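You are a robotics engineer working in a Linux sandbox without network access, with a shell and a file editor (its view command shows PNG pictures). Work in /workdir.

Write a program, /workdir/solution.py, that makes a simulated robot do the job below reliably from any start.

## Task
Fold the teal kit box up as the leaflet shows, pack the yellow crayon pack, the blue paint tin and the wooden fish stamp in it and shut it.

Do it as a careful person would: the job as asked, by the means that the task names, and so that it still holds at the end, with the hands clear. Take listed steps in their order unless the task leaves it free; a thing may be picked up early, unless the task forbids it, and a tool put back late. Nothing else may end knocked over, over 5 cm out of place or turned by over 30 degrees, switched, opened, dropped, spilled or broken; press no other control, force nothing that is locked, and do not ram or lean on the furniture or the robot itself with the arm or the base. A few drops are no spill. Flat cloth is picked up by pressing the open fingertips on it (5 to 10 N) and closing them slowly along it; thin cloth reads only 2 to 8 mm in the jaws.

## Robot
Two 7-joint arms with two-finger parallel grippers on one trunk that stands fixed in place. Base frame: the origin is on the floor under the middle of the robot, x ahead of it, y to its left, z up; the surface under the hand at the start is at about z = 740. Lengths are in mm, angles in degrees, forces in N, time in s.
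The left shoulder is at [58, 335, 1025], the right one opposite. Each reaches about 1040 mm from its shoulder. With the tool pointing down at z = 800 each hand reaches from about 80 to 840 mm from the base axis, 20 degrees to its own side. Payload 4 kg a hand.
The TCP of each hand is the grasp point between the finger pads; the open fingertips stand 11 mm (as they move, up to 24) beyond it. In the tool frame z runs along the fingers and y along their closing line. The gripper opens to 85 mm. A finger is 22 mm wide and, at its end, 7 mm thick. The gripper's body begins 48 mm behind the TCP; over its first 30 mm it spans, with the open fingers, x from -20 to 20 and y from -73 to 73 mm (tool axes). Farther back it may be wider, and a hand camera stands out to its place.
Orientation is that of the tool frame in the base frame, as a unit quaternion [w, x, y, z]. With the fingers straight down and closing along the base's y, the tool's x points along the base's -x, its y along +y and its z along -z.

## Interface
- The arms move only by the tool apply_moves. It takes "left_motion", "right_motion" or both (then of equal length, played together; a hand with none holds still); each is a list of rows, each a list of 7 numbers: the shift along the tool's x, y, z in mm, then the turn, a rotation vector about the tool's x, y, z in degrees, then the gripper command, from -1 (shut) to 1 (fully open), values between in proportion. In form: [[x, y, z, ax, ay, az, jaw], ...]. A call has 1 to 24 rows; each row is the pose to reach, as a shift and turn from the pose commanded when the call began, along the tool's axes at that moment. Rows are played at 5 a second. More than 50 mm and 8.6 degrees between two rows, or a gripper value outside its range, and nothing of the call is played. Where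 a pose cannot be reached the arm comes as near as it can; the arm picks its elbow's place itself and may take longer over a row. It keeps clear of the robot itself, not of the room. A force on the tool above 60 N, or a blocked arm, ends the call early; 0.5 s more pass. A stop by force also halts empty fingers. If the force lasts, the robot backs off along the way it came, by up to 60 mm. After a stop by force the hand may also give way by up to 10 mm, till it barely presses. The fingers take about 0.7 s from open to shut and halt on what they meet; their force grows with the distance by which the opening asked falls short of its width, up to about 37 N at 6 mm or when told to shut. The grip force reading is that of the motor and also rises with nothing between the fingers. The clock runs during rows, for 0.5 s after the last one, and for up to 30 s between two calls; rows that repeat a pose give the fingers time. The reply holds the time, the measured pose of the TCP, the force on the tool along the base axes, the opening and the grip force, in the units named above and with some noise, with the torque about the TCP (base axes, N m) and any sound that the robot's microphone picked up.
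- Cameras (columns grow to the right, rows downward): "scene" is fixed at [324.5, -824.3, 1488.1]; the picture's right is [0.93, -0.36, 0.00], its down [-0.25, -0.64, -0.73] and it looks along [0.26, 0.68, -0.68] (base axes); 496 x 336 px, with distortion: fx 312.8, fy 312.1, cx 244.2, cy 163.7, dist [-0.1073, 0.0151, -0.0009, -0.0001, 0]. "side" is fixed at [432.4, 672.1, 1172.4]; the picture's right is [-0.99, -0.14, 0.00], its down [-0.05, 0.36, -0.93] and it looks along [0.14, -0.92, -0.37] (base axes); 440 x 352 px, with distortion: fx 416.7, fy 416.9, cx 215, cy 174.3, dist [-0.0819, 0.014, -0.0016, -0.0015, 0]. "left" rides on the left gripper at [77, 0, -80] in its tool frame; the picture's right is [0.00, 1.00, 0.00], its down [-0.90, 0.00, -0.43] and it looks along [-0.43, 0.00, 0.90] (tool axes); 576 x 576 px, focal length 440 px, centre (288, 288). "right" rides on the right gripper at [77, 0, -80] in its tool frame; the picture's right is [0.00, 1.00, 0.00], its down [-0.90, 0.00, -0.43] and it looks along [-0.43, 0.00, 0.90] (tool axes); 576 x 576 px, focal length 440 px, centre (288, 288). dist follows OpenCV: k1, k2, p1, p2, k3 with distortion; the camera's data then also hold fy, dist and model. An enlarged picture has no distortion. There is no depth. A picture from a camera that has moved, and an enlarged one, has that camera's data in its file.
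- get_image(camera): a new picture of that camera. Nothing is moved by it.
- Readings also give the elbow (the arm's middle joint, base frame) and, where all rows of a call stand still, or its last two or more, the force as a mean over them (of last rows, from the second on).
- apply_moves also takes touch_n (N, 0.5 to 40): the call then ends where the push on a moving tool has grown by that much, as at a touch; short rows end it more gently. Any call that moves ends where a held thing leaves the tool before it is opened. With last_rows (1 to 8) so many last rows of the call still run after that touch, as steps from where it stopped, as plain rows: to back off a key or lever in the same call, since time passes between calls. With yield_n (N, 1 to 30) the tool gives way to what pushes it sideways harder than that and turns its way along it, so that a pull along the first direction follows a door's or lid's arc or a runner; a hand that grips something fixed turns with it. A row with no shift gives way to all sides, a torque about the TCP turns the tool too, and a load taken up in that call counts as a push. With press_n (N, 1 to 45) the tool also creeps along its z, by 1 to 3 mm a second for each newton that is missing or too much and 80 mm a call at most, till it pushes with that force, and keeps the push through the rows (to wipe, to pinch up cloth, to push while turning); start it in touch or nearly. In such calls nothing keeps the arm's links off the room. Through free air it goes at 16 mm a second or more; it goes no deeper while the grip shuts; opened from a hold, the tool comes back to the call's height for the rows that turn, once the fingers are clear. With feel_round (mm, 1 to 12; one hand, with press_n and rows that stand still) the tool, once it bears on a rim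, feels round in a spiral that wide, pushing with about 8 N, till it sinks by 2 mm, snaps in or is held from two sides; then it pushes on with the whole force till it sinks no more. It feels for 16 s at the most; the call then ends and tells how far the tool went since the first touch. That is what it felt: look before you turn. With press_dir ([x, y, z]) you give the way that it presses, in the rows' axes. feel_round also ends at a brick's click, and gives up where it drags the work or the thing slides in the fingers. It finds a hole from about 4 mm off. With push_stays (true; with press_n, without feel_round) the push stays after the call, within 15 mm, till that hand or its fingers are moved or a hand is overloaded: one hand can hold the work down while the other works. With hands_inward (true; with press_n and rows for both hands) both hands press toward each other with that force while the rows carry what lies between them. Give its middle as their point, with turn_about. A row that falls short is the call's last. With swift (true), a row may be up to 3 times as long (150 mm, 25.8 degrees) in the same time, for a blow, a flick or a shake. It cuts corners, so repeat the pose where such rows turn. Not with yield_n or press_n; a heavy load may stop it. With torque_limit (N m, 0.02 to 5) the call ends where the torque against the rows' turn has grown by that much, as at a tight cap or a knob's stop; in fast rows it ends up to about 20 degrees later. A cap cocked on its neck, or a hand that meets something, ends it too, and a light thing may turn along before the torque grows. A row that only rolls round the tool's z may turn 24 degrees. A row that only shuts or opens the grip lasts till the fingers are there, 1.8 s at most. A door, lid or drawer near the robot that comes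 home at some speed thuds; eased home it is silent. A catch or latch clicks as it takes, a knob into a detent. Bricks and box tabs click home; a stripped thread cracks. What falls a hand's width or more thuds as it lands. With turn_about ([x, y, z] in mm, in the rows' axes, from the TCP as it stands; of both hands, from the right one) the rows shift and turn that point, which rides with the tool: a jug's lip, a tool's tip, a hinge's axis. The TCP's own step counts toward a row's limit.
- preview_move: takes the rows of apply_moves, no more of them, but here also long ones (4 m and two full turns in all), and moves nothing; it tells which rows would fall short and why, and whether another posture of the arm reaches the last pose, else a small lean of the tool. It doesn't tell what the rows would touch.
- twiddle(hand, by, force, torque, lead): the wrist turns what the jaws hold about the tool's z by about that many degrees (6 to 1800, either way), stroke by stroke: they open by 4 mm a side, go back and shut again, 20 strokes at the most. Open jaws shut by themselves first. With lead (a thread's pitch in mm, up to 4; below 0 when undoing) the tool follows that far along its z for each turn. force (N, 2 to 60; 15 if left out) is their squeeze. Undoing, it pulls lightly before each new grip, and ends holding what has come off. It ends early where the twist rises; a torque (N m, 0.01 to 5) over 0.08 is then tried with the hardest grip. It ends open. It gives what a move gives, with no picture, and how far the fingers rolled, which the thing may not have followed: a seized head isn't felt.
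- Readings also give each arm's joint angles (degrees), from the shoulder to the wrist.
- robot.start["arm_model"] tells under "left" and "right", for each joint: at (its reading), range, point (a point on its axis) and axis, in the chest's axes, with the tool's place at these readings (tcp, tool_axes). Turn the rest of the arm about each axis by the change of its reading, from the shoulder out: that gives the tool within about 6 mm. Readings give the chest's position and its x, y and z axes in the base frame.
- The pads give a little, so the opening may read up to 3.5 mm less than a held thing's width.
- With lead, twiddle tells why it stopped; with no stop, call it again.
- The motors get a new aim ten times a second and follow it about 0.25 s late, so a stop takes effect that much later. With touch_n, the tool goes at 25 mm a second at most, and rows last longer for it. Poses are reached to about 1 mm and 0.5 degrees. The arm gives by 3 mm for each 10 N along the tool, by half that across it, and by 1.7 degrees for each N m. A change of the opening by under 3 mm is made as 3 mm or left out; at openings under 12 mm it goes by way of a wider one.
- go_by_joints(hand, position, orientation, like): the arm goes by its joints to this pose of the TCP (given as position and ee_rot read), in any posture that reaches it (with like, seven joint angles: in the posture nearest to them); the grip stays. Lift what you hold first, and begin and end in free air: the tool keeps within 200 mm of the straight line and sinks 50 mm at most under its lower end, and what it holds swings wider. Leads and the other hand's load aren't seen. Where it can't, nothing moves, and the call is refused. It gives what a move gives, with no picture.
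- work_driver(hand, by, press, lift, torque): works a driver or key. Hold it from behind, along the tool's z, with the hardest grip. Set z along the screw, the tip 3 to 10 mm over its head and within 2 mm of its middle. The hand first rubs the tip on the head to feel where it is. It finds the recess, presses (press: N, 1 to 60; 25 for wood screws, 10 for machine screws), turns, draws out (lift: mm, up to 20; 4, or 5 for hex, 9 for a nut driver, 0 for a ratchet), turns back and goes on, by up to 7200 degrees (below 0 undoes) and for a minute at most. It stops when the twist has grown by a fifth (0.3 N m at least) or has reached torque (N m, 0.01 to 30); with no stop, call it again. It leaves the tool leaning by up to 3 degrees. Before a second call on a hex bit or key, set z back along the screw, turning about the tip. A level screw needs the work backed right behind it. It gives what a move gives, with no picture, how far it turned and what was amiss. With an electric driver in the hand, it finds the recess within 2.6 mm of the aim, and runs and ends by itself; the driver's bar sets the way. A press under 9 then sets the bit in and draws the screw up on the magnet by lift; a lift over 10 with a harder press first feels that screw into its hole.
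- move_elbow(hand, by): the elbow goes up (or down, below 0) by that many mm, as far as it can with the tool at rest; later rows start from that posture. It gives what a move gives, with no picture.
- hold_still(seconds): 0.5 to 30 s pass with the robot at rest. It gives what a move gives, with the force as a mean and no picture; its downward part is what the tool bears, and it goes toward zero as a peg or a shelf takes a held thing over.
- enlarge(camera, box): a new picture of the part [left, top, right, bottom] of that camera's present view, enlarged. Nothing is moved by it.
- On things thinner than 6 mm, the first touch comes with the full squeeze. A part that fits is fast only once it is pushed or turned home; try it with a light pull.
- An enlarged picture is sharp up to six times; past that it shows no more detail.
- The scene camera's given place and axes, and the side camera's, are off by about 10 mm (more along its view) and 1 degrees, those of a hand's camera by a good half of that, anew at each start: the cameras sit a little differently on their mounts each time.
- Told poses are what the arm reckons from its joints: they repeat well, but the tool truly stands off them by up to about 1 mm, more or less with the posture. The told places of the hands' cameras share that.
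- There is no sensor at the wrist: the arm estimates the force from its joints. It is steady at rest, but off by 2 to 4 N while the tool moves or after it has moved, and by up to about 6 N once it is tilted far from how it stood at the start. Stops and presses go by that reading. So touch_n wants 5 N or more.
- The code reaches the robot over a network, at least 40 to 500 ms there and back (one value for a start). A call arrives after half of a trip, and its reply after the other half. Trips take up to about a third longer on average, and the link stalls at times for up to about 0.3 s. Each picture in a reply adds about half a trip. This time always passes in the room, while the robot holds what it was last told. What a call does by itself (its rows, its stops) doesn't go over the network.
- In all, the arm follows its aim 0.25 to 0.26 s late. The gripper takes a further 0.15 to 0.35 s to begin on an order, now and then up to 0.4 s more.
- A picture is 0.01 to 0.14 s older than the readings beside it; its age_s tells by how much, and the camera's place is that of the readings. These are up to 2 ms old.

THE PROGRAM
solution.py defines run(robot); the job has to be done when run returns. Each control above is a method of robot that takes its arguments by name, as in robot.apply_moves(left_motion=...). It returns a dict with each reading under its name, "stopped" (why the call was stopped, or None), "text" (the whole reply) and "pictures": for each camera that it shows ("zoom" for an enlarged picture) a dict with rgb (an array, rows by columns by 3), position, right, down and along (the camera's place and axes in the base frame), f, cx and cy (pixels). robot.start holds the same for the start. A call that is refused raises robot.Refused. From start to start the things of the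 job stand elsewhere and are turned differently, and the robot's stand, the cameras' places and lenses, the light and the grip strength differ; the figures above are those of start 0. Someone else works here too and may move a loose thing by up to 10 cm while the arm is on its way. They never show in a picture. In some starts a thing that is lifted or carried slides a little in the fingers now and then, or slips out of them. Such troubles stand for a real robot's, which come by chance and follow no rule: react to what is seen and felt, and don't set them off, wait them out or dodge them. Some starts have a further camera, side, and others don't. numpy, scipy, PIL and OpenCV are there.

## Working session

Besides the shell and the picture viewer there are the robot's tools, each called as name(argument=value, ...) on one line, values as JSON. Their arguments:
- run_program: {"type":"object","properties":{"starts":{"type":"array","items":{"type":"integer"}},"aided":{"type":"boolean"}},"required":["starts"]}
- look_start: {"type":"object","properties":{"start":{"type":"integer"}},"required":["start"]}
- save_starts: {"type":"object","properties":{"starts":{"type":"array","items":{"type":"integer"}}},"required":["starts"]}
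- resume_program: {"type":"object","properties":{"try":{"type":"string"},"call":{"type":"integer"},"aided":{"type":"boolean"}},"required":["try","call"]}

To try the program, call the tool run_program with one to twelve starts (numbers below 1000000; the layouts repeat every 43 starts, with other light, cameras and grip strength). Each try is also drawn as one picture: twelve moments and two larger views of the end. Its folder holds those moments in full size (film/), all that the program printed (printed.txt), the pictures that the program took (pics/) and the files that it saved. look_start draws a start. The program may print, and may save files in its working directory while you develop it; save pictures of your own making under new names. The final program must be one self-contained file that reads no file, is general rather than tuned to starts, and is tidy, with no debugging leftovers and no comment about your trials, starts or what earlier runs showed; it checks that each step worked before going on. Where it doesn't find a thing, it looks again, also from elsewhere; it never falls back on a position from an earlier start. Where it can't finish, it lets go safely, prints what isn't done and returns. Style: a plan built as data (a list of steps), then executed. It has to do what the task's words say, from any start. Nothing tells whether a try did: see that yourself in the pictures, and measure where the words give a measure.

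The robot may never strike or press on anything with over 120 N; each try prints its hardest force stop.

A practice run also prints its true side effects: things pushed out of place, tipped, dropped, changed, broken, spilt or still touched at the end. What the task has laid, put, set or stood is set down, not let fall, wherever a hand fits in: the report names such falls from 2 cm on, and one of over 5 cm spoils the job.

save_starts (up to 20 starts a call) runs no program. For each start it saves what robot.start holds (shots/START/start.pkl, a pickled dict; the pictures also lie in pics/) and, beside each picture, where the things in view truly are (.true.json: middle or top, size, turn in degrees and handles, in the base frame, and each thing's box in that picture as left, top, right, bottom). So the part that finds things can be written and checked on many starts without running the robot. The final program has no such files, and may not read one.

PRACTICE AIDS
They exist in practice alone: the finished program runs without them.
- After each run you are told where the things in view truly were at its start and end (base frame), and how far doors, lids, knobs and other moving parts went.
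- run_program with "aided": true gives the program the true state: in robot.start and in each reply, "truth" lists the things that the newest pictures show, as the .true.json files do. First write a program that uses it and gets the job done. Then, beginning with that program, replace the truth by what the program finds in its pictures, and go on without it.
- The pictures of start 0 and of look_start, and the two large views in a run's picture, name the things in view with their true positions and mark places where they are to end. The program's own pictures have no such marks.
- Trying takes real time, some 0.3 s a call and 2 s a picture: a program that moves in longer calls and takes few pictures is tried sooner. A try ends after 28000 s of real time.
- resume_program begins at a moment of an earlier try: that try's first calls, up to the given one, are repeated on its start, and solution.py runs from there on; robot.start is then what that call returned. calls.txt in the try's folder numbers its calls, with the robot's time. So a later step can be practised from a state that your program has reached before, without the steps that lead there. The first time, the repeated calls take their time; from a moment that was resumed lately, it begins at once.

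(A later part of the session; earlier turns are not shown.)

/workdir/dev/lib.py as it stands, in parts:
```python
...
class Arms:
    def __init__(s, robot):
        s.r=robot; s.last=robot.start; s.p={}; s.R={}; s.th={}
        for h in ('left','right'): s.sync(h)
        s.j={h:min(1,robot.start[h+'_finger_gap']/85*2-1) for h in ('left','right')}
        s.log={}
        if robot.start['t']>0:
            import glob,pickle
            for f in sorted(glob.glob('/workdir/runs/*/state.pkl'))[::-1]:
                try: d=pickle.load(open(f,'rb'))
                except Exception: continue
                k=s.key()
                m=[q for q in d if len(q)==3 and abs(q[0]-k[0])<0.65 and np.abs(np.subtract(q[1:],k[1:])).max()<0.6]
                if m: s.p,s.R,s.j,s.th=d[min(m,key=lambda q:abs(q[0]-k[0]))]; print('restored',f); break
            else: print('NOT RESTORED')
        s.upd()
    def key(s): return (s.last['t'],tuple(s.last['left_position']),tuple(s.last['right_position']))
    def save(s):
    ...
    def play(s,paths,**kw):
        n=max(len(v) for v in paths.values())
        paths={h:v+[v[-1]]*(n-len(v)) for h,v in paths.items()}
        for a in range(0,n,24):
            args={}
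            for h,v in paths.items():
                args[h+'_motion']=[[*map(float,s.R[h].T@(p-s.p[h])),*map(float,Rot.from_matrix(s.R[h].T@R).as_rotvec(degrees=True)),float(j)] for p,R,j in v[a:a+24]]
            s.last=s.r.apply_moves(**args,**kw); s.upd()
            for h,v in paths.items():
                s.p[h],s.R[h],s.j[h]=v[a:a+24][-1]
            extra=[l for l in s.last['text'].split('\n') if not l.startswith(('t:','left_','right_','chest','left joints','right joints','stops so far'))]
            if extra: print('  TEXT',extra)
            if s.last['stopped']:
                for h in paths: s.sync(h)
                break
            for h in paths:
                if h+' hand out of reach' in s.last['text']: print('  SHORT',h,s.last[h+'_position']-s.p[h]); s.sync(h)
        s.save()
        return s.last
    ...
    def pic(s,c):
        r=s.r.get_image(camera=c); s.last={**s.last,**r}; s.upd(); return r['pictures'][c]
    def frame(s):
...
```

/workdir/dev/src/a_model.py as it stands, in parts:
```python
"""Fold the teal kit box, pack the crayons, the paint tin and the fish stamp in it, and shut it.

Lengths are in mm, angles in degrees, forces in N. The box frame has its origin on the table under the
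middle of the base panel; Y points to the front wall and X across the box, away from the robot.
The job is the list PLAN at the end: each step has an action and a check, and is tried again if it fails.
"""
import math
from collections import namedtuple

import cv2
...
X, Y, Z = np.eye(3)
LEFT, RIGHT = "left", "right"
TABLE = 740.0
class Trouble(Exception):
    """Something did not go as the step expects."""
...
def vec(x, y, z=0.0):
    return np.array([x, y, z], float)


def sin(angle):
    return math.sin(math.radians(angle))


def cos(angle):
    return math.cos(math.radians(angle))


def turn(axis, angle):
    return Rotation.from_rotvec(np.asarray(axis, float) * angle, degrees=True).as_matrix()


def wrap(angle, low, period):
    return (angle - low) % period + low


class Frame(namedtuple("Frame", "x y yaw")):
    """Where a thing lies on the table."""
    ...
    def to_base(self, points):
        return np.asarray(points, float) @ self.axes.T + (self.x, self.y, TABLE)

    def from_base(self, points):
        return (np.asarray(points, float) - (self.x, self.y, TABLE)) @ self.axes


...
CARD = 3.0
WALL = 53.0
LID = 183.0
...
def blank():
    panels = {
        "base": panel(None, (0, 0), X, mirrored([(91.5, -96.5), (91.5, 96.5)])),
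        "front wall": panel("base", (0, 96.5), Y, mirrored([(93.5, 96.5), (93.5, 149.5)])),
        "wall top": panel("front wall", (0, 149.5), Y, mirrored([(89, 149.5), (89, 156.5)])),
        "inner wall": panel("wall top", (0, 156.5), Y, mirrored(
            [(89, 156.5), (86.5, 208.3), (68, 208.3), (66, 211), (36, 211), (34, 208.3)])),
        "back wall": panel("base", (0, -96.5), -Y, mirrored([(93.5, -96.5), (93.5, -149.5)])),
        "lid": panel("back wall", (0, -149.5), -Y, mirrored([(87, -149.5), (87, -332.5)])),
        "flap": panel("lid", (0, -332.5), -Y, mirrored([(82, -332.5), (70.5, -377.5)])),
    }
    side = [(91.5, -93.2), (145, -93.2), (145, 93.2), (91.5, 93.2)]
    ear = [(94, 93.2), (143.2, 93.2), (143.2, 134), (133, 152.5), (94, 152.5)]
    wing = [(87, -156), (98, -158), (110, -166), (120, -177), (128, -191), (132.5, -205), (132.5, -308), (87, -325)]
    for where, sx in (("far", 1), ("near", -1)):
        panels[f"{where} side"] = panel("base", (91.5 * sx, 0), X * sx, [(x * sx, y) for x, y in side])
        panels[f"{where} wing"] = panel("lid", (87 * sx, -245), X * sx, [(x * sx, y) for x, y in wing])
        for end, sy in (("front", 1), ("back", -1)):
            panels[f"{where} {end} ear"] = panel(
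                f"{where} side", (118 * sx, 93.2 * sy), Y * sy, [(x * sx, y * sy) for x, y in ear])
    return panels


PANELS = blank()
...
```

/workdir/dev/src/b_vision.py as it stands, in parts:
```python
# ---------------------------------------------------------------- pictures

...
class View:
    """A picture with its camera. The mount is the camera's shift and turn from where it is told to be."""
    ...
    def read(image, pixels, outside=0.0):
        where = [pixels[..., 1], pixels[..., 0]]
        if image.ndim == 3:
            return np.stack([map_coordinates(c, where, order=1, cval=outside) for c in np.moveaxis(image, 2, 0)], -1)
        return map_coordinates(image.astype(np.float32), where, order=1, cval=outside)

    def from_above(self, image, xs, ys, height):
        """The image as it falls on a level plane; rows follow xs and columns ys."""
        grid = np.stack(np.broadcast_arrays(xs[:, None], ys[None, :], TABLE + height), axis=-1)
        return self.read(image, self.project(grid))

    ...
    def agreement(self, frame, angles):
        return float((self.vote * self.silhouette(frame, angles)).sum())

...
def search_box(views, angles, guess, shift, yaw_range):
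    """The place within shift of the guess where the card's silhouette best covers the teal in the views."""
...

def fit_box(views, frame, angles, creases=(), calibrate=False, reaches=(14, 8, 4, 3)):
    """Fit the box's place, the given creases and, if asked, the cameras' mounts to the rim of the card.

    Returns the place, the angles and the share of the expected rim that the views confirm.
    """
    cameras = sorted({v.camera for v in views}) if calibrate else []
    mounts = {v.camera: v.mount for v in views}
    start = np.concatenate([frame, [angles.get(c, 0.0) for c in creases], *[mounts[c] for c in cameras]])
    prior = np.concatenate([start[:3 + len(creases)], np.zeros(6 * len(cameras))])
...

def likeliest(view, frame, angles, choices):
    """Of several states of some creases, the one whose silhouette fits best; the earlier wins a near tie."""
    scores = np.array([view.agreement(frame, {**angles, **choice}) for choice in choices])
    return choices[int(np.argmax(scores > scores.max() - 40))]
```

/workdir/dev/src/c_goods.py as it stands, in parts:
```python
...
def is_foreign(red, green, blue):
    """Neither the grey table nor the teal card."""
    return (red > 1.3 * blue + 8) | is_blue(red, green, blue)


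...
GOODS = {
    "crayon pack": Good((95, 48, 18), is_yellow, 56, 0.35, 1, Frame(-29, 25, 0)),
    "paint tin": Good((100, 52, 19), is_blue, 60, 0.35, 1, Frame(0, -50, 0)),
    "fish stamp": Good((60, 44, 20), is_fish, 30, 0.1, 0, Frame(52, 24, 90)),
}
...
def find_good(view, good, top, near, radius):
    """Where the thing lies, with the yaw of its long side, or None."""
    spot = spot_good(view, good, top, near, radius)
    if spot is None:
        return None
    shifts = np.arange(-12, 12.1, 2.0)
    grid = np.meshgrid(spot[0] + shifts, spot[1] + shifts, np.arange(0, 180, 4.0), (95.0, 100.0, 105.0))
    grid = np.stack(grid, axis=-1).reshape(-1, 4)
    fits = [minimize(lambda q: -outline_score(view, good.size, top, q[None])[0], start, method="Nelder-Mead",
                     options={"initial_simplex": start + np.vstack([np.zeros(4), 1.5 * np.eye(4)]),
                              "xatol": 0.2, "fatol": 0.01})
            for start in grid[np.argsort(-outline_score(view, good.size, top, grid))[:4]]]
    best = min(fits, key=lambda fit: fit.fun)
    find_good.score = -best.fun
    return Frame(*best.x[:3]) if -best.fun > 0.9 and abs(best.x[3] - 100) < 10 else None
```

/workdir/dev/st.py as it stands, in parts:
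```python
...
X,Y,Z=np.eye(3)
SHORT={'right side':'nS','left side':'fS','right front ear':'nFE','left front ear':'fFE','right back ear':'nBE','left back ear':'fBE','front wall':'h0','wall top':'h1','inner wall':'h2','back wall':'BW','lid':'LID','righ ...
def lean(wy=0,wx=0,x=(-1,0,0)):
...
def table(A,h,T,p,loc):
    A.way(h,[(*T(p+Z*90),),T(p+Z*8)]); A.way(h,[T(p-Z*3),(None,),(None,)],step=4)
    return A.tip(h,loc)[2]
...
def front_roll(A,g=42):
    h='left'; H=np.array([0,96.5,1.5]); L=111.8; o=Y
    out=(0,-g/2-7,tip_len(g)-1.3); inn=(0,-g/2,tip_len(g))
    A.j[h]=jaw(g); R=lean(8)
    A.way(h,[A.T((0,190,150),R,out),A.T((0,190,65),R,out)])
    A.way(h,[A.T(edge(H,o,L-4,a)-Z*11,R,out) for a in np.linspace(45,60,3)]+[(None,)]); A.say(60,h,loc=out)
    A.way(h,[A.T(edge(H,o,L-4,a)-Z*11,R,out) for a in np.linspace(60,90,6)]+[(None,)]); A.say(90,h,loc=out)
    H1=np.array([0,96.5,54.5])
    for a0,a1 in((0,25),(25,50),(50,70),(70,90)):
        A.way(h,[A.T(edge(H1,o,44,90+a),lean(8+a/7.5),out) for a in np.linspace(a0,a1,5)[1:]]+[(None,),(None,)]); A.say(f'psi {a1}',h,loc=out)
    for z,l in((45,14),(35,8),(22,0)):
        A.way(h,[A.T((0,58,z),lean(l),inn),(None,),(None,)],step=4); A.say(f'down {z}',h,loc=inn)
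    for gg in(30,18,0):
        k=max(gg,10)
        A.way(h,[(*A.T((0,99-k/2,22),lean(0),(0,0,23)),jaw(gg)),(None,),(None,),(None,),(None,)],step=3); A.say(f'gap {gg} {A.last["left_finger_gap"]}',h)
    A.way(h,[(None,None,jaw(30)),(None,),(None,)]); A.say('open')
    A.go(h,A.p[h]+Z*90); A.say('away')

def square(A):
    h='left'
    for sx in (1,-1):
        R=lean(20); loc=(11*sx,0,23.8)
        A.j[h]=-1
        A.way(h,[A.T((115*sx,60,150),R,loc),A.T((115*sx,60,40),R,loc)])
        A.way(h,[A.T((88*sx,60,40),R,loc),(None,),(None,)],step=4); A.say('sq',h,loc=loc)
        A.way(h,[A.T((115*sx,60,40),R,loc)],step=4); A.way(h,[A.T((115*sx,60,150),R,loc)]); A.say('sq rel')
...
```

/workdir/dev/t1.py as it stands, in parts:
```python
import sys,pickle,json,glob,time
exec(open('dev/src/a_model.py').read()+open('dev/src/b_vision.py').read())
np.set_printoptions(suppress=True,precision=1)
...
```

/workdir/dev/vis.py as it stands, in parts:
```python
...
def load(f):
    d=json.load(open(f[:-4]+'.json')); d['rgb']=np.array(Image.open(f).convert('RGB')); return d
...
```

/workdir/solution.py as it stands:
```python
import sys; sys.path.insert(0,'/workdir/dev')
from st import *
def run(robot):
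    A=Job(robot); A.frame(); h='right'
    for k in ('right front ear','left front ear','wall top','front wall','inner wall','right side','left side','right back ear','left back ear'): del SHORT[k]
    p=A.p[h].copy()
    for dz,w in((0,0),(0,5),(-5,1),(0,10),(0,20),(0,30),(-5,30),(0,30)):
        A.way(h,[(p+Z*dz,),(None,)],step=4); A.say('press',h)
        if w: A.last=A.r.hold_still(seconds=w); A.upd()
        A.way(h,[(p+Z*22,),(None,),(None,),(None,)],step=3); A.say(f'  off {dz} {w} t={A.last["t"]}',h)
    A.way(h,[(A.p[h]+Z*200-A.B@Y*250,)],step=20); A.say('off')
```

```bash
cd /workdir; cat > dev/src/d_arms.py <<'E'
# ---------------------------------------------------------------- moving the arms

SHOULDERS = {LEFT: vec(58, 335, 1025), RIGHT: vec(58, -335, 1025)}
ARM = 715.0     # the farthest that a wrist is sent from its shoulder
HAND = 307.0    # from the wrist to the TCP
OPEN = 85.0

# A TCP pose with an opening; what is None stays as it is.
Aim = namedtuple("Aim", "place axes gap", defaults=(None, None, None))
STAY = Aim()
# How a hand is used: its axes in the box frame, the point of it that does the work, its opening.
Finger = namedtuple("Finger", "axes point gap")


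def lean(to_y=0.0, yaw=0.0):
    """Tool axes: fingers down and camera toward the robot, then turned by yaw, then the wrist leant toward +Y."""
    return turn(X, -to_y) @ turn(Z, yaw) @ np.diag([-1.0, 1.0, -1.0])


def fingertip(axes, gap=0.0, x=0.0, y=0.0, back=0.0):
    """Work with a point at the ends of the fingers, which draw back as they open."""
    length = 23.8 - 0.94 * (56.9 - math.sqrt(57.15 ** 2 - (gap / 2 - 4.9) ** 2))
    return Finger(axes, vec(x, y, length - back), gap)


def reaching(hand, point, axes, tool_point):
    """The axes, leant toward the robot as far as is needed to bring the tool's point there."""
    for tilt in range(30):
        leant = turn(Y, -tilt) @ axes
        if np.linalg.norm(point - leant @ (tool_point + HAND * Z) - SHOULDERS[hand]) < ARM:
            break
    return leant


class Arms:
    """Plays ways, which are lists of aims, and remembers what each hand was last told."""

    def __init__(self, robot):
        self.robot, self.reading = robot, robot.start
        self.aim = {hand: self.measured(hand) for hand in SHOULDERS}
        self.clicks = 0

    def measured(self, hand):
        w, *xyz = self.reading[f"{hand}_ee_rot"]
        return Aim(np.array(self.reading[f"{hand}_position"], float), Rotation.from_quat([*xyz, w]).as_matrix(),
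                   min(self.reading[f"{hand}_finger_gap"], OPEN))

    def force(self, hand):
        return np.array(self.reading[f"{hand}_force"], float)

    def catch_up(self, hand):
        self.aim[hand] = self.measured(hand)._replace(gap=self.aim[hand].gap)

    def spaced(self, hand, way, stride):
        last, aims = self.aim[hand], []
        for aim in way:
            aim = Aim(*(old if new is None else new for old, new in zip(last, aim)))
            shift, spin = aim.place - last.place, rotation_vector(last.axes.T @ aim.axes)
            count = math.ceil(max(1, np.linalg.norm(shift) / stride, np.linalg.norm(spin) / 7.5))
            aims += [Aim(last.place + shift * k, last.axes @ turn(spin, k), aim.gap)
                     for k in np.linspace(0, 1, count + 1)[1:]]
            last = aim
        return aims

    def row(self, hand, aim):
        place, axes, _ = self.aim[hand]
        return np.concatenate([(aim.place - place) @ axes, rotation_vector(axes.T @ aim.axes),
                               [2 * aim.gap / OPEN - 1]]).tolist()

    def move(self, ways, stride=40.0, touch=None, slack=8.0):
        """Play the hands' ways together, at most stride a row. Tells whether they ended at a touch."""
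        aims = {hand: self.spaced(hand, way, stride) for hand, way in ways.items()}
        count = max(len(way) for way in aims.values())
        for first in range(0, count, 24):
            part = {hand: (way + way[-1:] * count)[first:min(first + 24, count)] for hand, way in aims.items()}
            rows = {f"{hand}_motion": [self.row(hand, aim) for aim in way] for hand, way in part.items()}
            self.note(self.robot.apply_moves(**rows, **({"touch_n": touch} if touch else {})))
            self.aim.update({hand: way[-1] for hand, way in part.items()})
            stopped, text = self.reading["stopped"], self.reading["text"]
            for hand in SHOULDERS:
                if stopped or f"{hand} hand out of reach" in text:
                    self.catch_up(hand)
            if stopped and touch and "left the tool" not in text:
                return True
            if stopped:
                raise Trouble(f"the move was stopped: {stopped}")
            if any(float(short) > slack for short in re.findall(r"short by ([\d.]+) mm", text)):
                raise Trouble("a hand cannot reach its place")
        return False

    def shift(self, hand, by, stride=40.0, rest=0):
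        self.move({hand: [Aim(self.aim[hand].place + by)] + [STAY] * rest}, stride)

    def grip(self, hand, gap):
        """Ask for an opening and return the one that the fingers come to."""
        self.move({hand: [Aim(gap=gap), STAY, STAY]})
        return self.measured(hand).gap

    def wait(self, seconds):
        self.note(self.robot.hold_still(seconds=seconds))

    def note(self, reading):
        self.reading = reading
        self.clicks += reading["text"].count("click")


E
cat > dev/src/e_job.py <<'E'
# ---------------------------------------------------------------- working at the box

# Where the hands stand to look, in the box frame.
OVER = Aim(vec(0, 53, 260), lean(yaw=-90), OPEN)
BEHIND = Aim(vec(-60, -300, 220), lean(-25), OPEN)
ASIDE = Aim(vec(-60, 300, 220), lean(25), OPEN)
ACROSS = Aim(vec(-60, 100, 200), lean(yaw=90), OPEN)
ROOM = Frame(0, 0, 0)


class Job:
    """What is known of the box, and the moves and looks that the steps are made of."""

    def __init__(self, robot):
        self.robot, self.arms = robot, Arms(robot)
        self.frame = None
        self.angles = {}        # of the creases
        self.loose = set()      # the creases that are measured at each look
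        self.mounts = {}
        self.views = {}
        self.berth = None       # where the box is being slid to
        self.locked = False

    def at(self, hand, finger, place, frame=None):
        """The aim that brings the finger's point to a place in the box frame, or in the given frame."""
        frame = frame or self.frame
        point = frame.to_base(place)
        axes = reaching(hand, point, frame.axes @ finger.axes, finger.point)
        return Aim(point - axes @ finger.point, axes, finger.gap)

    def tip(self, hand, finger):
        place, axes, _ = self.arms.measured(hand)
        return self.frame.from_base(place + axes @ finger.point)

    def trace(self, hand, finger, places, stride=40.0, rest=0):
        self.arms.move({hand: [self.at(hand, finger, place) for place in places] + [STAY] * rest}, stride)

    def descend(self, hand, finger, place, height=90.0, frame=None):
        """Go over a place and come down to it gently."""
        self.arms.move({hand: [self.at(hand, finger, vec(*place[:2], height), frame)]})
        self.arms.catch_up(hand)
        if self.arms.move({hand: [self.at(hand, finger, place, frame)]}, 10, touch=12):
            raise Trouble(f"something is in the way of the {hand} hand")

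    def feel_table(self, hand, finger, place):
        """Set the finger on the table, or level with it; returns the height at which it grazes it."""
        self.descend(hand, finger, vec(*place[:2], 8))
        self.trace(hand, finger, [vec(*place[:2], -3)], 4, rest=2)
        return max(self.tip(hand, finger)[2], -1.0) - 0.3

    def press(self, hand, spot, to_y, force):
        """Press the shut fingers straight down on flat card."""
        finger = fingertip(lean(to_y))
        self.descend(hand, finger, vec(*spot, CARD + 11))
        self.trace(hand, finger, [vec(*spot, CARD + 10)], rest=1)
        wanted = self.arms.force(hand) + force * Z
        self.trace(hand, finger, [vec(*spot, CARD + 2 - 0.4 * force)], 5, rest=2)
        for _ in range(4):
            excess = self.arms.force(hand) - wanted
            if np.abs(excess).max() < 2.5:
                break
            self.arms.shift(hand, np.clip(0.45 * excess, -8, 8), 4, rest=2)

    def hold(self, hand, spot, to_y, force):
        """Pin the box with one hand, and see with the other that it lies where it was last seen."""
        other, station = (RIGHT, BEHIND) if hand == LEFT else (LEFT, ASIDE)
        self.stand({other: station})
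        self.press(hand, spot, to_y, force)
        frame, _, share = fit_box([self.view(other)], self.frame, self.angles, sorted(self.loose))
        if share < 0.25 or math.dist(frame[:2], self.frame[:2]) > 6:
            raise Trouble("the box has moved")

    def clear(self):
        """Let go of the card and raise both hands."""
        for hand in SHOULDERS:
            place, axes, gap = self.arms.measured(hand)
            if place[2] < TABLE + 180:
                if self.arms.aim[hand].gap < gap - 2:
                    self.arms.grip(hand, min(max(gap + 10, 30), OPEN))
                self.arms.move({hand: [Aim(place + 3 * Z)]}, 6)
                self.arms.move({hand: [Aim(place + 20 * (Z - axes[:, 2]))]}, 15)
                self.arms.shift(hand, (TABLE + 180 - self.arms.aim[hand].place[2]) * Z)

    def stand(self, stations, frame=None):
        ways = {hand: [self.at(hand, Finger(aim.axes, np.zeros(3), aim.gap), aim.place, frame)]
                for hand, aim in stations.items()}
        self.arms.move(ways, slack=math.inf)
        for hand in stations:
            self.arms.catch_up(hand)

    def view(self, camera):
        picture = self.robot.get_image(camera=camera)["pictures"][camera]
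        self.views[camera] = View(picture, camera, self.mounts.get(camera, np.zeros(6)))
        return self.views[camera]

    def look(self, states=({},)):
        """Measure the box's place and creases; states are the ways in which the last action may have left it."""
        self.clear()
        for station in (OVER, OVER, BEHIND, OVER):
            self.stand({RIGHT: station, LEFT: ASIDE})
            views = [self.view(RIGHT), self.view(LEFT)]
            before = self.frame
            share = self.measure(views, states)
            if share < 0.5:
                self.frame = search_box(views, self.angles, before, 130, 36)
                share = self.measure(views, states)
            if share < 0.3:
                self.frame = search_box(views + [self.view("scene")], self.angles, before, 250, 60)
            elif station is OVER and math.dist(self.frame[:2], before[:2]) < 40:
                return
        raise Trouble("the box is not to be seen")

    def measure(self, views, states):
        angles = {**self.angles, **likeliest(views, self.frame, self.angles, states)}
        self.frame, self.angles, share = fit_box(views, self.frame, angles, sorted(self.loose))
        return share


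# ---------------------------------------------------------------- bringing the box within reach

WORK_X = 490.0


def survey(job):
    """Find the blank, and learn from it how the hands' cameras sit on their mounts."""
    views = [job.view(camera) for camera in ("scene", LEFT, RIGHT)]
    job.frame, job.mounts = search_box(views, {}, Frame(550, -100, 0), 350, 60), {}
    views = []
    for stations in ({RIGHT: BEHIND, LEFT: ACROSS}, {RIGHT: OVER, LEFT: ASIDE}):
        job.stand(stations)
        views += [job.view(RIGHT), job.view(LEFT)]
    job.frame = search_box(views, {}, job.frame, 130, 12)
    job.frame, _, share = fit_box(views, job.frame, {}, calibrate=True, reaches=(20, 14, 8, 4, 3))
    if share < 0.6:
        raise Trouble("the pictures of the blank do not agree")
    job.mounts = {view.camera: view.mount for view in views}


def surveyed(job):
    return bool(job.mounts)


def table_edge(job, least):
    """The first x from least on at which the right hand feels the table, beyond the end of the lid."""
    finger, y = fingertip(lean(), x=-11), job.frame.y - 440
    height = 90
    for x in np.arange(least, job.frame.x, 15):
        job.descend(RIGHT, finger, vec(x, y, 8), height, ROOM)
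        if job.arms.move({RIGHT: [job.at(RIGHT, finger, vec(x, y, -8), ROOM)]}, 2, touch=6):
            job.clear()
            return x
        job.arms.shift(RIGHT, 20 * Z)
        height = 12
    raise Trouble("the table's edge was not found")


def free_to(job, x):
    """The y up to which the table is clear ahead of the front wall, if the box lies at this x."""
    job.stand({LEFT: ASIDE}, job.frame._replace(x=x, yaw=0))
    view = job.view(LEFT)
    ys = job.frame.y + np.arange(100, 372, 2.0)
    taken = is_foreign(*np.moveaxis(view.from_above(view.rgb, x + np.arange(-85, 110, 2.0), ys, 6), 2, 0))
    taken = cv2.morphologyEx(taken.astype(np.uint8), cv2.MORPH_OPEN, np.ones((5, 5), np.uint8)).any(axis=0)
    return ys[taken].min(initial=ys[-1])


def slide(job, room, most_y):
    """Slide the card square to the robot, with so much room ahead of its middle and its base on the table."""
    x = job.berth.x if job.berth else table_edge(job, min(job.frame.x, WORK_X) - 110) + 110
    job.berth = Frame(x, min(free_to(job, x) - room, most_y), 0)
    if berthed(job):
        return
    spots = {LEFT: vec(0, -15), RIGHT: vec(0, -250)}
    job.hold(LEFT, spots[LEFT][:2], 22, 12)
    job.press(RIGHT, spots[RIGHT][:2], -10, 12)
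    start, change = job.frame, np.subtract(job.berth, job.frame)
    count = math.ceil((math.hypot(*change[:2]) + 5 * abs(change[2])) / 8)
    frames = [Frame(*(start + change * k)) for k in np.linspace(0, 1, count + 1)]
    job.arms.move({hand: [Aim(job.arms.aim[hand].place + f.to_base(spot) - start.to_base(spot)) for f in frames]
                   for hand, spot in spots.items()})
    job.frame = job.berth


def berthed(job, *_):
    off = np.subtract(job.frame, job.berth or math.inf)
    return abs(off[0]) < 10 and -20 < off[1] < 8 and abs(off[2]) < 3


def slid(job, *_):
    job.look()
    return berthed(job)


# ---------------------------------------------------------------- folding

def rim(hinge, out, length, angle):
    """The point so far from a crease on the outer face of a panel that stands at this angle."""
    return hinge + length * (cos(angle) * out + sin(angle) * Z) - CARD / 2 * (cos(angle) * Z - sin(angle) * out)


def behind_rim(hinge, out, length, angle):
    """Where a fingertip pushes a panel over: under its rim while it rises, on its face once it is past upright."""
    if angle > 90:
        return rim(hinge, out, length - 12, angle)
    place = rim(hinge, out, length - np.interp(angle, (40, 80), (6, 0)), angle)
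    return vec(*place[:2], max(place[2] - 12, 1.5))


# its length; where the left hand holds the card, its lean and force; the fingers that pry it up and that
# push it over; how far it is overbent so that it springs back to about upright
Fold = namedtuple("Fold", "length hold pry push overbend")
FAR_EDGE, NEAR_EDGE = fingertip(lean(), x=11), fingertip(lean(), x=-11)
FOLDS = {
    "far side": Fold(53.5, ((-15, 20), 40, 35), FAR_EDGE, FAR_EDGE, 165),
    "near side": Fold(53.5, ((25, 20), 40, 35), NEAR_EDGE, NEAR_EDGE, 165),
    "far wing": Fold(45.5, ((-10, -225), 35, 27), FAR_EDGE, FAR_EDGE, 150),
    "near wing": Fold(45.5, ((10, -225), 35, 27), NEAR_EDGE, NEAR_EDGE, 150),
    "flap": Fold(45.0, ((10, -225), 35, 27), fingertip(lean(-10), 30, y=-15), fingertip(lean(-15), y=7, back=1.3), 155),
}


def fold(job, name):
    """Pry a short panel off the table by its rim, then get behind it and overbend it."""
    length, hold, pry, push, overbend = FOLDS[name]
    hinge, out, arms = PANELS[name].hinge, PANELS[name].out, job.arms
    job.hold(LEFT, *hold)
    job.loose.add(name)
    flat = rim(hinge, out, length, 0)
    flat[2] = job.feel_table(RIGHT, pry, flat + 6 * out)
    holding = arms.aim[LEFT]
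    arms.move({RIGHT: [job.at(RIGHT, pry, flat + k * out) for k in (6, 0, -9)] + [STAY] * 2,
               LEFT: [STAY] * 3 + [Aim(holding.place + job.frame.axes @ out * 5)]}, 3)
    job.trace(RIGHT, pry, [rim(hinge, out, length - 9, a) for a in np.linspace(4, 56, 13)], rest=2)
    arms.move({RIGHT: [job.at(RIGHT, pry, rim(hinge, out, length + 8, 56))], LEFT: [holding]}, 4)
    job.trace(RIGHT, pry, [flat + 10 * out + 50 * Z], 10)
    job.trace(RIGHT, push, [flat + 8 * out + 50 * Z], rest=4 if push is not pry else 0)
    job.trace(RIGHT, push, [flat + 7 * out + 3 * Z], 8)
    job.trace(RIGHT, push, [behind_rim(hinge, out, length, a) for a in np.linspace(12, overbend, 20)])
    arms.wait(4)
    back = [behind_rim(hinge, out, length, a) for a in np.linspace(overbend, 60, 10)]
    job.trace(RIGHT, push, back + [back[-1] + 10 * out + 60 * Z], 10)


def stands(job, name):
    job.look([{name: angle} for angle in (85, 70, 55, 25, 0)])
    return job.angles[name] > (80 if "side" in name else 70)


def tuck_ear(job, name):
    """Swing an ear in round its upright crease, well past square."""
    hinge = PANELS[name].hinge
    sx, sy = np.sign(hinge[:2])
    if sy > 0:
        hand, finger = LEFT, fingertip(lean(15))
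        job.hold(RIGHT, (0, -25), -28, 30)
    else:
        hand, finger = RIGHT, fingertip(lean(-10))
        job.hold(LEFT, (0, 20), 35, 30)

    def behind_ear(angle):
        along, off = vec(-sx * sin(angle), sy * cos(angle)), vec(sx * cos(angle), sy * sin(angle))
        clearance = CARD / 2 + np.abs(off) @ (11, 7.5, 0)
        return vec(91.5 * sx, hinge[1], np.interp(angle, (20, 100), (8, 22))) + 42 * along + clearance * off

    job.descend(hand, finger, behind_ear(-60))
    job.trace(hand, finger, [behind_ear(a) for a in np.linspace(-55, 165, 24)])
    job.arms.wait(4)
    job.trace(hand, finger, [behind_ear(a) for a in np.linspace(150, 60, 8)] + [behind_ear(60) + 75 * Z])


def tucked(job, name):
    job.look([{name: angle} for angle in (90, 20, 0)])
    return job.angles[name] > 60


FRONT = 111.8   # from the front crease to the rim of the inner wall, lying flat


def raise_front(job):
    """Pry the front strip up by its rim and bend it past upright, so that a finger can get behind it."""
    hinge, pad = PANELS["front wall"].hinge, fingertip(lean(10), 30, y=15)
    job.hold(RIGHT, (0, -45), -28, 30)
    job.loose |= {"front wall", "wall top"}
    flat = rim(hinge, Y, FRONT, 0)
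    flat[2] = job.feel_table(LEFT, pad, flat + 8 * Y)
    job.trace(LEFT, pad, [flat + 6 * Y, flat - 6 * Y], 3, rest=2)
    job.trace(LEFT, pad, [rim(hinge, Y, FRONT - np.interp(a, (0, 30, 70), (6, 8, 4)), a)
                          - np.interp(a, (0, 8, 70), (0, 8, 14)) * Z for a in np.linspace(3, 100, 24)], rest=2)
    job.trace(LEFT, pad, [rim(hinge, Y, FRONT + 15, 100)], 5)
    job.arms.shift(LEFT, job.frame.axes @ Y * 90)


def front_raised(job):
    job.look([{"front wall": a, "wall top": b} for a, b in ((33, 20), (20, 15), (45, 25), (0, 0))])
    return job.angles["front wall"] + job.angles["wall top"] > 30


def square_sides(job):
    for sx in (1, -1):
        finger = fingertip(lean(20), x=11 * sx)
        job.descend(LEFT, finger, vec(120 * sx, 60, 40), 150)
        job.trace(LEFT, finger, [vec(88 * sx, 60, 40)], 4, rest=4)
        job.trace(LEFT, finger, [vec(115 * sx, 60, 40)], 6)
        job.trace(LEFT, finger, [vec(115 * sx, 60, 150)])


def roll_front(job):
    """Roll the front strip over the ears, then pinch it and rock it till its tabs click into the base."""
    hinge, arms, gap = PANELS["front wall"].hinge, job.arms, 42
    job.hold(RIGHT, (0, -45), -28, 30)
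    square_sides(job)

    def outer(to_y, place):
        return job.at(LEFT, fingertip(lean(to_y), gap, y=-gap / 2 - 7, back=1.3), place)

    def inner(to_y, place):
        return job.at(LEFT, fingertip(lean(to_y), gap, y=-gap / 2), place)

    def pinching(to_y, width):
        return job.at(LEFT, Finger(lean(to_y), 6 * Z, 0), vec(0, 98 - width / 2, 28))

    arms.move({LEFT: [outer(8, vec(0, 190, 150)), outer(8, vec(0, 190, 65))]})
    arms.move({LEFT: [outer(8, rim(hinge, Y, FRONT - 4, a) - 11 * Z) for a in np.linspace(45, 90, 10)] + [STAY]})
    arms.move({LEFT: [outer(8 + a / 7.5, rim(hinge + WALL * Z, Y, 44, 90 + a)) for a in np.linspace(5, 90, 18)]})
    arms.move({LEFT: [inner(to_y, vec(0, y, z)) for to_y, y, z in (
        (14, 58, 45), (8, 58, 35), (0, 58, 22), (0, 66, 16), (0, 76, 11))] + [STAY] * 2}, 3)
    clicks = arms.clicks
    arms.move({LEFT: [pinching(0, 26)] + [STAY] * 3})
    for to_y in (-9, 9) * 6:
        arms.move({LEFT: [pinching(to_y, arms.measured(LEFT).gap)] + [STAY] * 3})
        if arms.clicks >= clicks + 2:
            break
    arms.move({LEFT: [pinching(0, arms.measured(LEFT).gap)] + [STAY] * 3})
    arms.grip(LEFT, 30)
    arms.shift(LEFT, 90 * Z)


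ROLLED = {"front wall": 90, "wall top": 82, "inner wall": 98, "far side": 90, "near side": 90}


def rolled(job):
    job.loose = set()
    job.look([ROLLED] + [dict(zip(ROLLED, state)) for state in ((52, 56, 35), (33, 20, 0), (70, 60, 45))])
    return job.angles["front wall"] == 90


def slope(angle):
    return vec(0, -cos(angle), sin(angle))


def on_lid(wall, lid, along, inward=0.0):
    """The point so far along the lid and off its inner face, with the back wall and the lid at these angles."""
    return PANELS["back wall"].hinge + WALL * slope(wall) + along * slope(wall + lid) + inward * slope(wall + lid + 90)


def raise_back(job):
    """Take the lid by its near wing and stand the back wall up, which leaves it raised off the table."""
    job.hold(LEFT, (20, -30), 28, 25)
    job.loose |= {"back wall", "lid"}

    def on_wing(wall, gap, inward=20.5):
        lid = -wall / 9
        return job.at(RIGHT, fingertip(lean(wall + lid - 50, -90), gap), on_lid(wall, lid, 115, inward) - 87 * X)

    job.arms.move({RIGHT: [on_wing(0, 40, 130)]})
    job.arms.catch_up(RIGHT)
    if job.arms.move({RIGHT: [on_wing(0, 40)]}, 10, touch=12) or job.arms.grip(RIGHT, 0) < 1:
        raise Trouble("the wing was missed")
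    job.arms.move({RIGHT: [on_wing(wall, 0) for wall in np.linspace(6, 90, 15)]})
    job.arms.wait(4)
    job.arms.move({RIGHT: [on_wing(wall, 0) for wall in np.linspace(84, 42, 8)]})
    job.arms.grip(RIGHT, 30)
    job.arms.move({RIGHT: [on_wing(42, 30, 100)]})


LID_STATES = [{"back wall": wall, "lid": lid} for wall, lid in (
    (88, 92), (88, 75), (80, 55), (70, 30), (55, 10), (40, -5), (30, -10), (20, -10), (10, -5), (0, 0))]


def back_raised(job):
    job.look(LID_STATES)
    return job.angles["back wall"] > 8


# ---------------------------------------------------------------- packing

BOARD = 8.0
CARRY = 76.0


def seek(job, good):
    """Look for a thing with the left camera, from several places."""
    for x, y in ((20, 280), (120, 330), (-60, 230), (0, 100), (0, 430)):
        job.stand({LEFT: Aim(vec(x, y, 240), lean(), OPEN)})
        place = find_good(job.view(LEFT), good, BOARD + good.size[2], job.frame.to_base(vec(x + 60, y)), 280)
        if place:
            return place
    raise Trouble("it is not to be seen")


def grasp_frame(good, place):
    """The frame in which the hand, unturned, has its fingers on the sides by which the thing is gripped."""
    return place._replace(yaw=wrap(place.yaw + 90 * (1 - good.across), -45, 180))


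def pick(job, good, axes):
    """Take a thing up with the left hand; returns the frame of the place where it was gripped."""
    arms, width = job.arms, good.size[good.across]
    finger = fingertip(axes, width + 18)
    place = seek(job, good)
    for _ in range(4):
        grasp = grasp_frame(good, place)
        arms.move({LEFT: [job.at(LEFT, finger, 110 * Z, grasp)._replace(gap=OPEN)]})
        seen = find_good(job.view(LEFT), good, BOARD + good.size[2], place, 130)
        settled = seen and math.dist(seen[:2], place[:2]) < 10
        place = seen or seek(job, good)
        if settled:
            break
    grasp = grasp_frame(good, place)
    job.descend(LEFT, finger, (BOARD + 8) * Z, 70, grasp)
    arms.move({LEFT: [job.at(LEFT, finger, -4 * Z, grasp)]}, 2, touch=6)
    arms.shift(LEFT, 6.5 * Z)
    if abs(arms.grip(LEFT, 0) - width + 1.5) > 4:
        raise Trouble("the fingers did not shut on its sides")
    return grasp


def carry(job, good, axes, target):
    """Lift the held thing over the walls, take it to the target frame, set it down there and let go."""
    arms, width = job.arms, good.size[good.across]
    finger = fingertip(axes, width)._replace(gap=0)
    arms.shift(LEFT, (CARRY - job.tip(LEFT, finger)[2]) * Z, 15)
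    arms.move({LEFT: [job.at(LEFT, finger, CARRY * Z, target)]}, 20)
    if arms.measured(LEFT).gap < width - 6:
        raise Trouble("it slipped out of the fingers")
    job.descend(LEFT, finger, 20 * Z, CARRY, target)
    arms.move({LEFT: [job.at(LEFT, finger, -3 * Z, target)]}, 2, touch=6)
    arms.grip(LEFT, width + 10)
    arms.shift(LEFT, 80 * Z, 15)


def pack(job, name):
    good = GOODS[name]
    job.stand({RIGHT: BEHIND})
    middle = job.frame.to_base(vec(*good.slot[:2]))
    target = Frame(*middle[:2], job.frame.yaw)
    axes = target.axes.T @ job.at(LEFT, fingertip(lean()), 6 * Z, target).axes
    origin = pick(job, good, axes)
    try:
        carry(job, good, axes, target)
    except Trouble:
        if job.arms.measured(LEFT).gap > good.size[good.across] - 6:
            carry(job, good, axes, origin)
        raise


def inside(job, good):
    place = find_good(job.views[RIGHT], good, CARD + good.size[2], job.frame, 90)
    if not place:
        return False
    corners = [place.to_base(vec(sx * good.size[0], sy * good.size[1]) / 2) for sx in (-1, 1) for sy in (-1, 1)]
    return np.abs(job.frame.from_base(corners)[:, :2] - (0, -3)).max() < 92


def packed(job, name):
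    job.look()
    return inside(job, GOODS[name])


# ---------------------------------------------------------------- shutting

def shut(job):
    """Push the lid over against the left hand, steer its flap in behind the front wall and press it home."""
    arms = job.arms

    def behind_lid(wall, lid, along):
        finger = fingertip(lean(np.interp(wall + lid, (100, 180), (-45, -20))), y=5, back=0.8)
        return job.at(RIGHT, finger, on_lid(wall, lid, along, -CARD / 2))

    def on_flap(lid, push):
        return job.at(LEFT, fingertip(lean(55)), on_lid(90, lid, LID + 5.5 - push, 24))

    job.stand({RIGHT: BEHIND})
    stop, pusher = fingertip(lean(50)), fingertip(lean(-45), y=5, back=0.8)
    job.descend(LEFT, stop, vec(0, 118, 30))
    job.trace(LEFT, stop, [vec(0, 105, 30)], 5)
    job.trace(RIGHT, pusher, [vec(0, -400, 200)])
    job.descend(RIGHT, pusher, vec(0, -390, 20))
    job.trace(RIGHT, pusher, [vec(0, -345, 14)], 10)
    stages = np.array([(4, 0, 162), (25, 0, 162), (45, 5, 160), (55, 10, 140), (66, 20, 110), (72, 30, 110),
                       (79, 45, 115), (85, 60, 120), (90, 64, 120)])
    arms.move({RIGHT: [behind_lid(*(a + (b - a) * k)) for a, b in zip(stages, stages[1:])
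                       for k in (0, 1 / 3, 2 / 3, 1)]}, 10)
    job.trace(LEFT, stop, [vec(0, 120, 40), vec(0, 120, 110)])
    arms.move({LEFT: [on_flap(64, -8)]})
    arms.move({LEFT: [on_flap(64, 7), STAY]}, 4)
    arms.move({LEFT: [on_flap(lid, 7) for lid in range(66, 81, 2)] + [STAY],
               RIGHT: [behind_lid(90, lid, 125) for lid in range(66, 81, 2)] + [STAY]})
    arms.shift(LEFT, job.frame.axes @ vec(0, 30, 10))
    arms.shift(LEFT, job.frame.axes @ vec(0, 70, 70))
    arms.move({RIGHT: [behind_lid(90, lid, 135) for lid in (85, 92)] + [STAY] * 2}, 3)
    for _ in range(3):
        arms.wait(30)
    arms.shift(RIGHT, 25 * Z, 3)


def is_shut(job):
    job.clear()
    job.arms.wait(10)
    job.look(LID_STATES)
    return job.angles["back wall"] + job.angles["lid"] > 174


# ---------------------------------------------------------------- the plan

Step = namedtuple("Step", "title action check arguments", defaults=((),))
PLAN = [
    Step("find the blank", survey, surveyed),
    Step("slide the blank within reach", slide, slid, (246, -110)),
    *(Step(f"fold the {name} up", fold, stands, (name,)) for name in ("far side", "near side")),
    *(Step(f"turn the {name} in", tuck_ear, tucked, (name,))
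      for name in ("far back ear", "near back ear", "far front ear", "near front ear")),
    Step("raise the front wall", raise_front, front_raised),
    Step("roll the front wall in and lock its tabs", roll_front, rolled),
    Step("slide the lid within reach", slide, slid, (138, -100)),
    *(Step(f"fold the {name} up", fold, stands, (name,)) for name in ("far wing", "near wing", "flap")),
    Step("raise the back wall", raise_back, back_raised),
    *(Step(f"pack the {name}", pack, packed, (name,)) for name in GOODS),
    Step("shut the lid", shut, is_shut),
]
TRIES = 4


def carry_out(job, step):
    """Do a step until its check passes; tells whether it did."""
    for _ in range(TRIES):
        try:
            step.action(job, *step.arguments)
        except (Trouble, job.robot.Refused) as trouble:
            print(f"{step.title}: {trouble}")
        try:
            if step.check(job, *step.arguments):
                return True
        except (Trouble, job.robot.Refused) as trouble:
            print(f"{step.title}, checking: {trouble}")
    return False


def run(robot):
    job = Job(robot)
    for index, step in enumerate(PLAN):
        if not carry_out(job, step):
            job.clear()
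            print("Not done: " + "; ".join(rest.title for rest in PLAN[index:]) + ".")
            return
    print("The box is folded, packed and shut.")
E
python3 - <<'E'
import re
p='dev/src/a_model.py'; s=open(p).read()
s=s.replace("import math\n","import math\nimport re\n")
s=s.replace('''def wrap(angle''','''def rotation_vector(axes):
    return Rotation.from_matrix(axes).as_rotvec(degrees=True)


def wrap(angle''')
open(p,'w').write(s)
p='dev/src/b_vision.py'; s=open(p).read()
s=s.replace("def likeliest(view,","def likeliest(views,").replace("np.array([view.agreement(frame, {**angles, **choice}) for choice in choices])","np.array([sum(view.agreement(frame, {**angles, **choice}) for view in views) for choice in choices])")
open(p,'w').write(s)
p='dev/src/c_goods.py'; s=open(p).read()
s=s.replace("    find_good.score = -best.fun\n","")
open(p,'w').write(s)
E
cat > dev/tail.py <<'E'


# ================= DEBUG TAIL
import pickle as _pk, glob as _glob, time as _time
np.set_printoptions(suppress=True, precision=1, linewidth=220)
_N={'right side':'nS','left side':'fS','right front ear':'nFE','left front ear':'fFE','right back ear':'nBE','left back ear':'fBE','front wall':'h0','wall top':'h1','inner wall':'h2','back wall':'BW','lid':'LID','right lid wing':'nW','left lid wing':'fW','lid flap':'FL'}
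_M={'near side':'nS','far side':'fS','near front ear':'nFE','far front ear':'fFE','near back ear':'nBE','far back ear':'fBE','front wall':'h0','wall top':'h1','inner wall':'h2','back wall':'BW','lid':'LID','near wing':'nW','far wing':'fW','flap':'FL'}
class _Spy:
    def __init__(s, robot): s.r=robot; s.n=0; s.th={}; s.shown={}; s.job=None; s.log=open('moves.txt','w'); s.eat(robot.start); s.t=robot.start['t']; s.pics=0
    def eat(s, r):
        t=r.get('truth') or []
        if isinstance(t,dict): t=t['things']
        s.th.update({e['name'].replace('teal kit box','').strip():e for e in t})
    def state(s, full=False):
        a={_N[k]:round(v.get('now',0)) for k,v in s.th.items() if k in _N}
        out=' '.join(f'{k}={v}' for k,v in a.items() if (abs(v)>1 if full else abs(v-s.shown.get(k,0))>1))
        if not full: s.shown.update({k:v for k,v in a.items() if abs(v-s.shown.get(k,0))>1})
        b=s.th.get(''); f=s.job and s.job.frame
        if b and f: out+=f" box{f.from_base([*b['centre'][:2],740])[:2]} {wrap(b['yaw']-f.yaw,-90,180):.1f}"+(f" tilt{b['tilt']}" if b.get('tilt') else '')
        return out
    def __getattr__(s, name):
        v=getattr(s.r,name)
        if name in('start','Refused'): return v
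        def call(**kw):
            r=v(**kw); s.n+=1; s.eat(r); s.t=r.get('t',s.t)
            import sys
            fr=sys._getframe(1); chain=[]
            while fr and fr.f_code.co_name not in('carry_out','run'):
                if fr.f_code.co_name not in('move','trace','shift','<listcomp>','_look','_fit'): chain.append(f'{fr.f_code.co_name}:{fr.f_lineno}')
                fr=fr.f_back
            line=f"[{s.n}] {s.t:.0f} {'>'.join(chain[::-1])} "
            if name=='get_image': s.pics+=1; line+=f"pic {kw['camera']}"
            else:
                f=(s.job and s.job.frame) or ROOM
                for h in(LEFT,RIGHT):
                    if h+'_motion' in kw or name=='hold_still':
                        w,*q=r[h+'_ee_rot']; R=Rotation.from_quat([*q,w]).as_matrix(); g=r[h+'_finger_gap']
                        line+=f" {h[0]}:{f.from_base(r[h+'_position']+R@fingertip(R,min(g,85)).point)} F{np.array(r[h+'_force'])@f.axes} g{g:.0f}"
                line+=' '+s.state()
                extra=[l for l in r['text'].split('\n') if not l.startswith(('t:','left_','right_','chest','left joints','right joints','stops so far'))]
                if extra:
                    line+=f' TEXT{extra}'
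                    if not any('touch' in l for l in extra): print('   ',line[:420])
            s.log.write(line+'\n'); s.log.flush()
            return r
        return call
_fit0=fit_box
def fit_box(views,frame,angles,creases=(),**kw):
    out=_fit0(views,frame,angles,creases,**kw)
    b=_spy.th.get(''); f=out[0]
    err=f"err{-f.from_base([*b['centre'][:2],740])[:2]} {-wrap(b['yaw']-f.yaw,-90,180):.1f}" if b else ''
    _spy.log.write(f"   fit {len(views)} share {out[2]:.2f} {np.array(f)} {err} "+' '.join(f'{_M[k]}={v:.0f}' for k,v in out[1].items())+(f' mounts {[v.mount for v in views[:2]]}' if kw.get('calibrate') else '')+'\n')
    _spy.fit=f"share {out[2]:.2f} {np.array(f)} {err} est: "+' '.join(f'{_M[k]}={v:.0f}' for k,v in out[1].items() if k in creases)
    return out
_find0=find_good
def find_good(view,good,top,near,radius):
    f=_find0(view,good,top,near,radius); name=[k for k,v in GOODS.items() if v is good][0]
    t=[v for k,v in _spy.th.items() if name in k]
    _spy.log.write(f"   find {name} {f and np.array(f)} "+(f"err {np.array([f.x-t[0]['centre'][0],f.y-t[0]['centre'][1],wrap(f.yaw-t[0]['yaw'],-90,180)])} z{t[0]['centre'][2]}" if f and t else '')+'\n')
    return f
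def run(robot):
    global _spy
    _spy=_Spy(robot); job=Job(_spy); _spy.job=job; first=0; saved={}; _spy.fit=''
    key=lambda r:(r['t'],*r['left_position'],*r['right_position'])
    if robot.start['t']>0:
        for f in sorted(_glob.glob('/workdir/runs/*/job.pkl'))[::-1]:
            try: d=_pk.load(open(f,'rb'))
            except Exception: continue
            k=key(robot.start); m=[q for q in d if abs(q[0]-k[0])<25 and np.abs(np.subtract(q[1:],k[1:])).max()<0.6]
            if m:
                first,st,th=d[min(m,key=lambda q:abs(q[0]-k[0]))]; _spy.th={**th,**_spy.th}
                for a,v in st.items(): setattr(job,a,Frame(*v) if a in('frame','berth') and v else v)
                first=[s.title for s in PLAN].index(first)+1
                job.arms.aim={h:a._replace(gap=OPEN) for h,a in job.arms.aim.items()}
                print('restored',f,first); break
        else: print('NOT RESTORED'); return
    for step in PLAN[first:]:
        n0=[0]; act=step.action
        def counted(*a): n0[0]+=1; _spy.log.write(f'== {step.title} #{n0[0]}\n'); return act(*a)
        ok=carry_out(job,step._replace(action=counted))
        print(f"[{_spy.n}] t={_spy.t:.0f} {step.title} x{n0[0]} {'ok' if ok else 'FAILED'} | {_spy.fit} | {_spy.state(True)}")
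        saved[key(job.arms.reading)]=(step.title,{a:(tuple(v) if isinstance(v,Frame) else v) for a,v in vars(job).items() if a not in('robot','arms','views')},dict(_spy.th))
        _pk.dump(saved,open('job.pkl','wb'))
        if not ok or (STOP and STOP in step.title): job.clear(); return
    print('ALL DONE')
E
cat > dev/build.sh <<'E'
#!/bin/bash
# build.sh [final | stop-title]
cd /workdir
python3 - "$@" <<'P'
import sys,glob
s='\n\n\n'.join(open(f).read().strip('\n') for f in sorted(glob.glob('dev/src/*.py')))+'\n'
a=sys.argv[1] if len(sys.argv)>1 else ''
if a!='final': s+=open('dev/tail.py').read()+f'STOP={a!r}\n'
open('solution.py','w').write(s); compile(s,'solution.py','exec'); print(s.count('\n'),'lines')
P
E
chmod +x dev/build.sh; dev/build.sh "near side"; python3 -c "import solution"; cat runs/031_start11/calls.txt | head
```

```text
1131 lines
1 3.5 s apply_moves
2 5.6 s apply_moves
3 7.2 s apply_moves
4 8.5 s apply_moves
5 10.1 s apply_moves
6 13.9 s apply_moves
7 15.7 s apply_moves
8 18.3 s apply_moves
9 21.9 s apply_moves
10 26.7 s apply_moves
```

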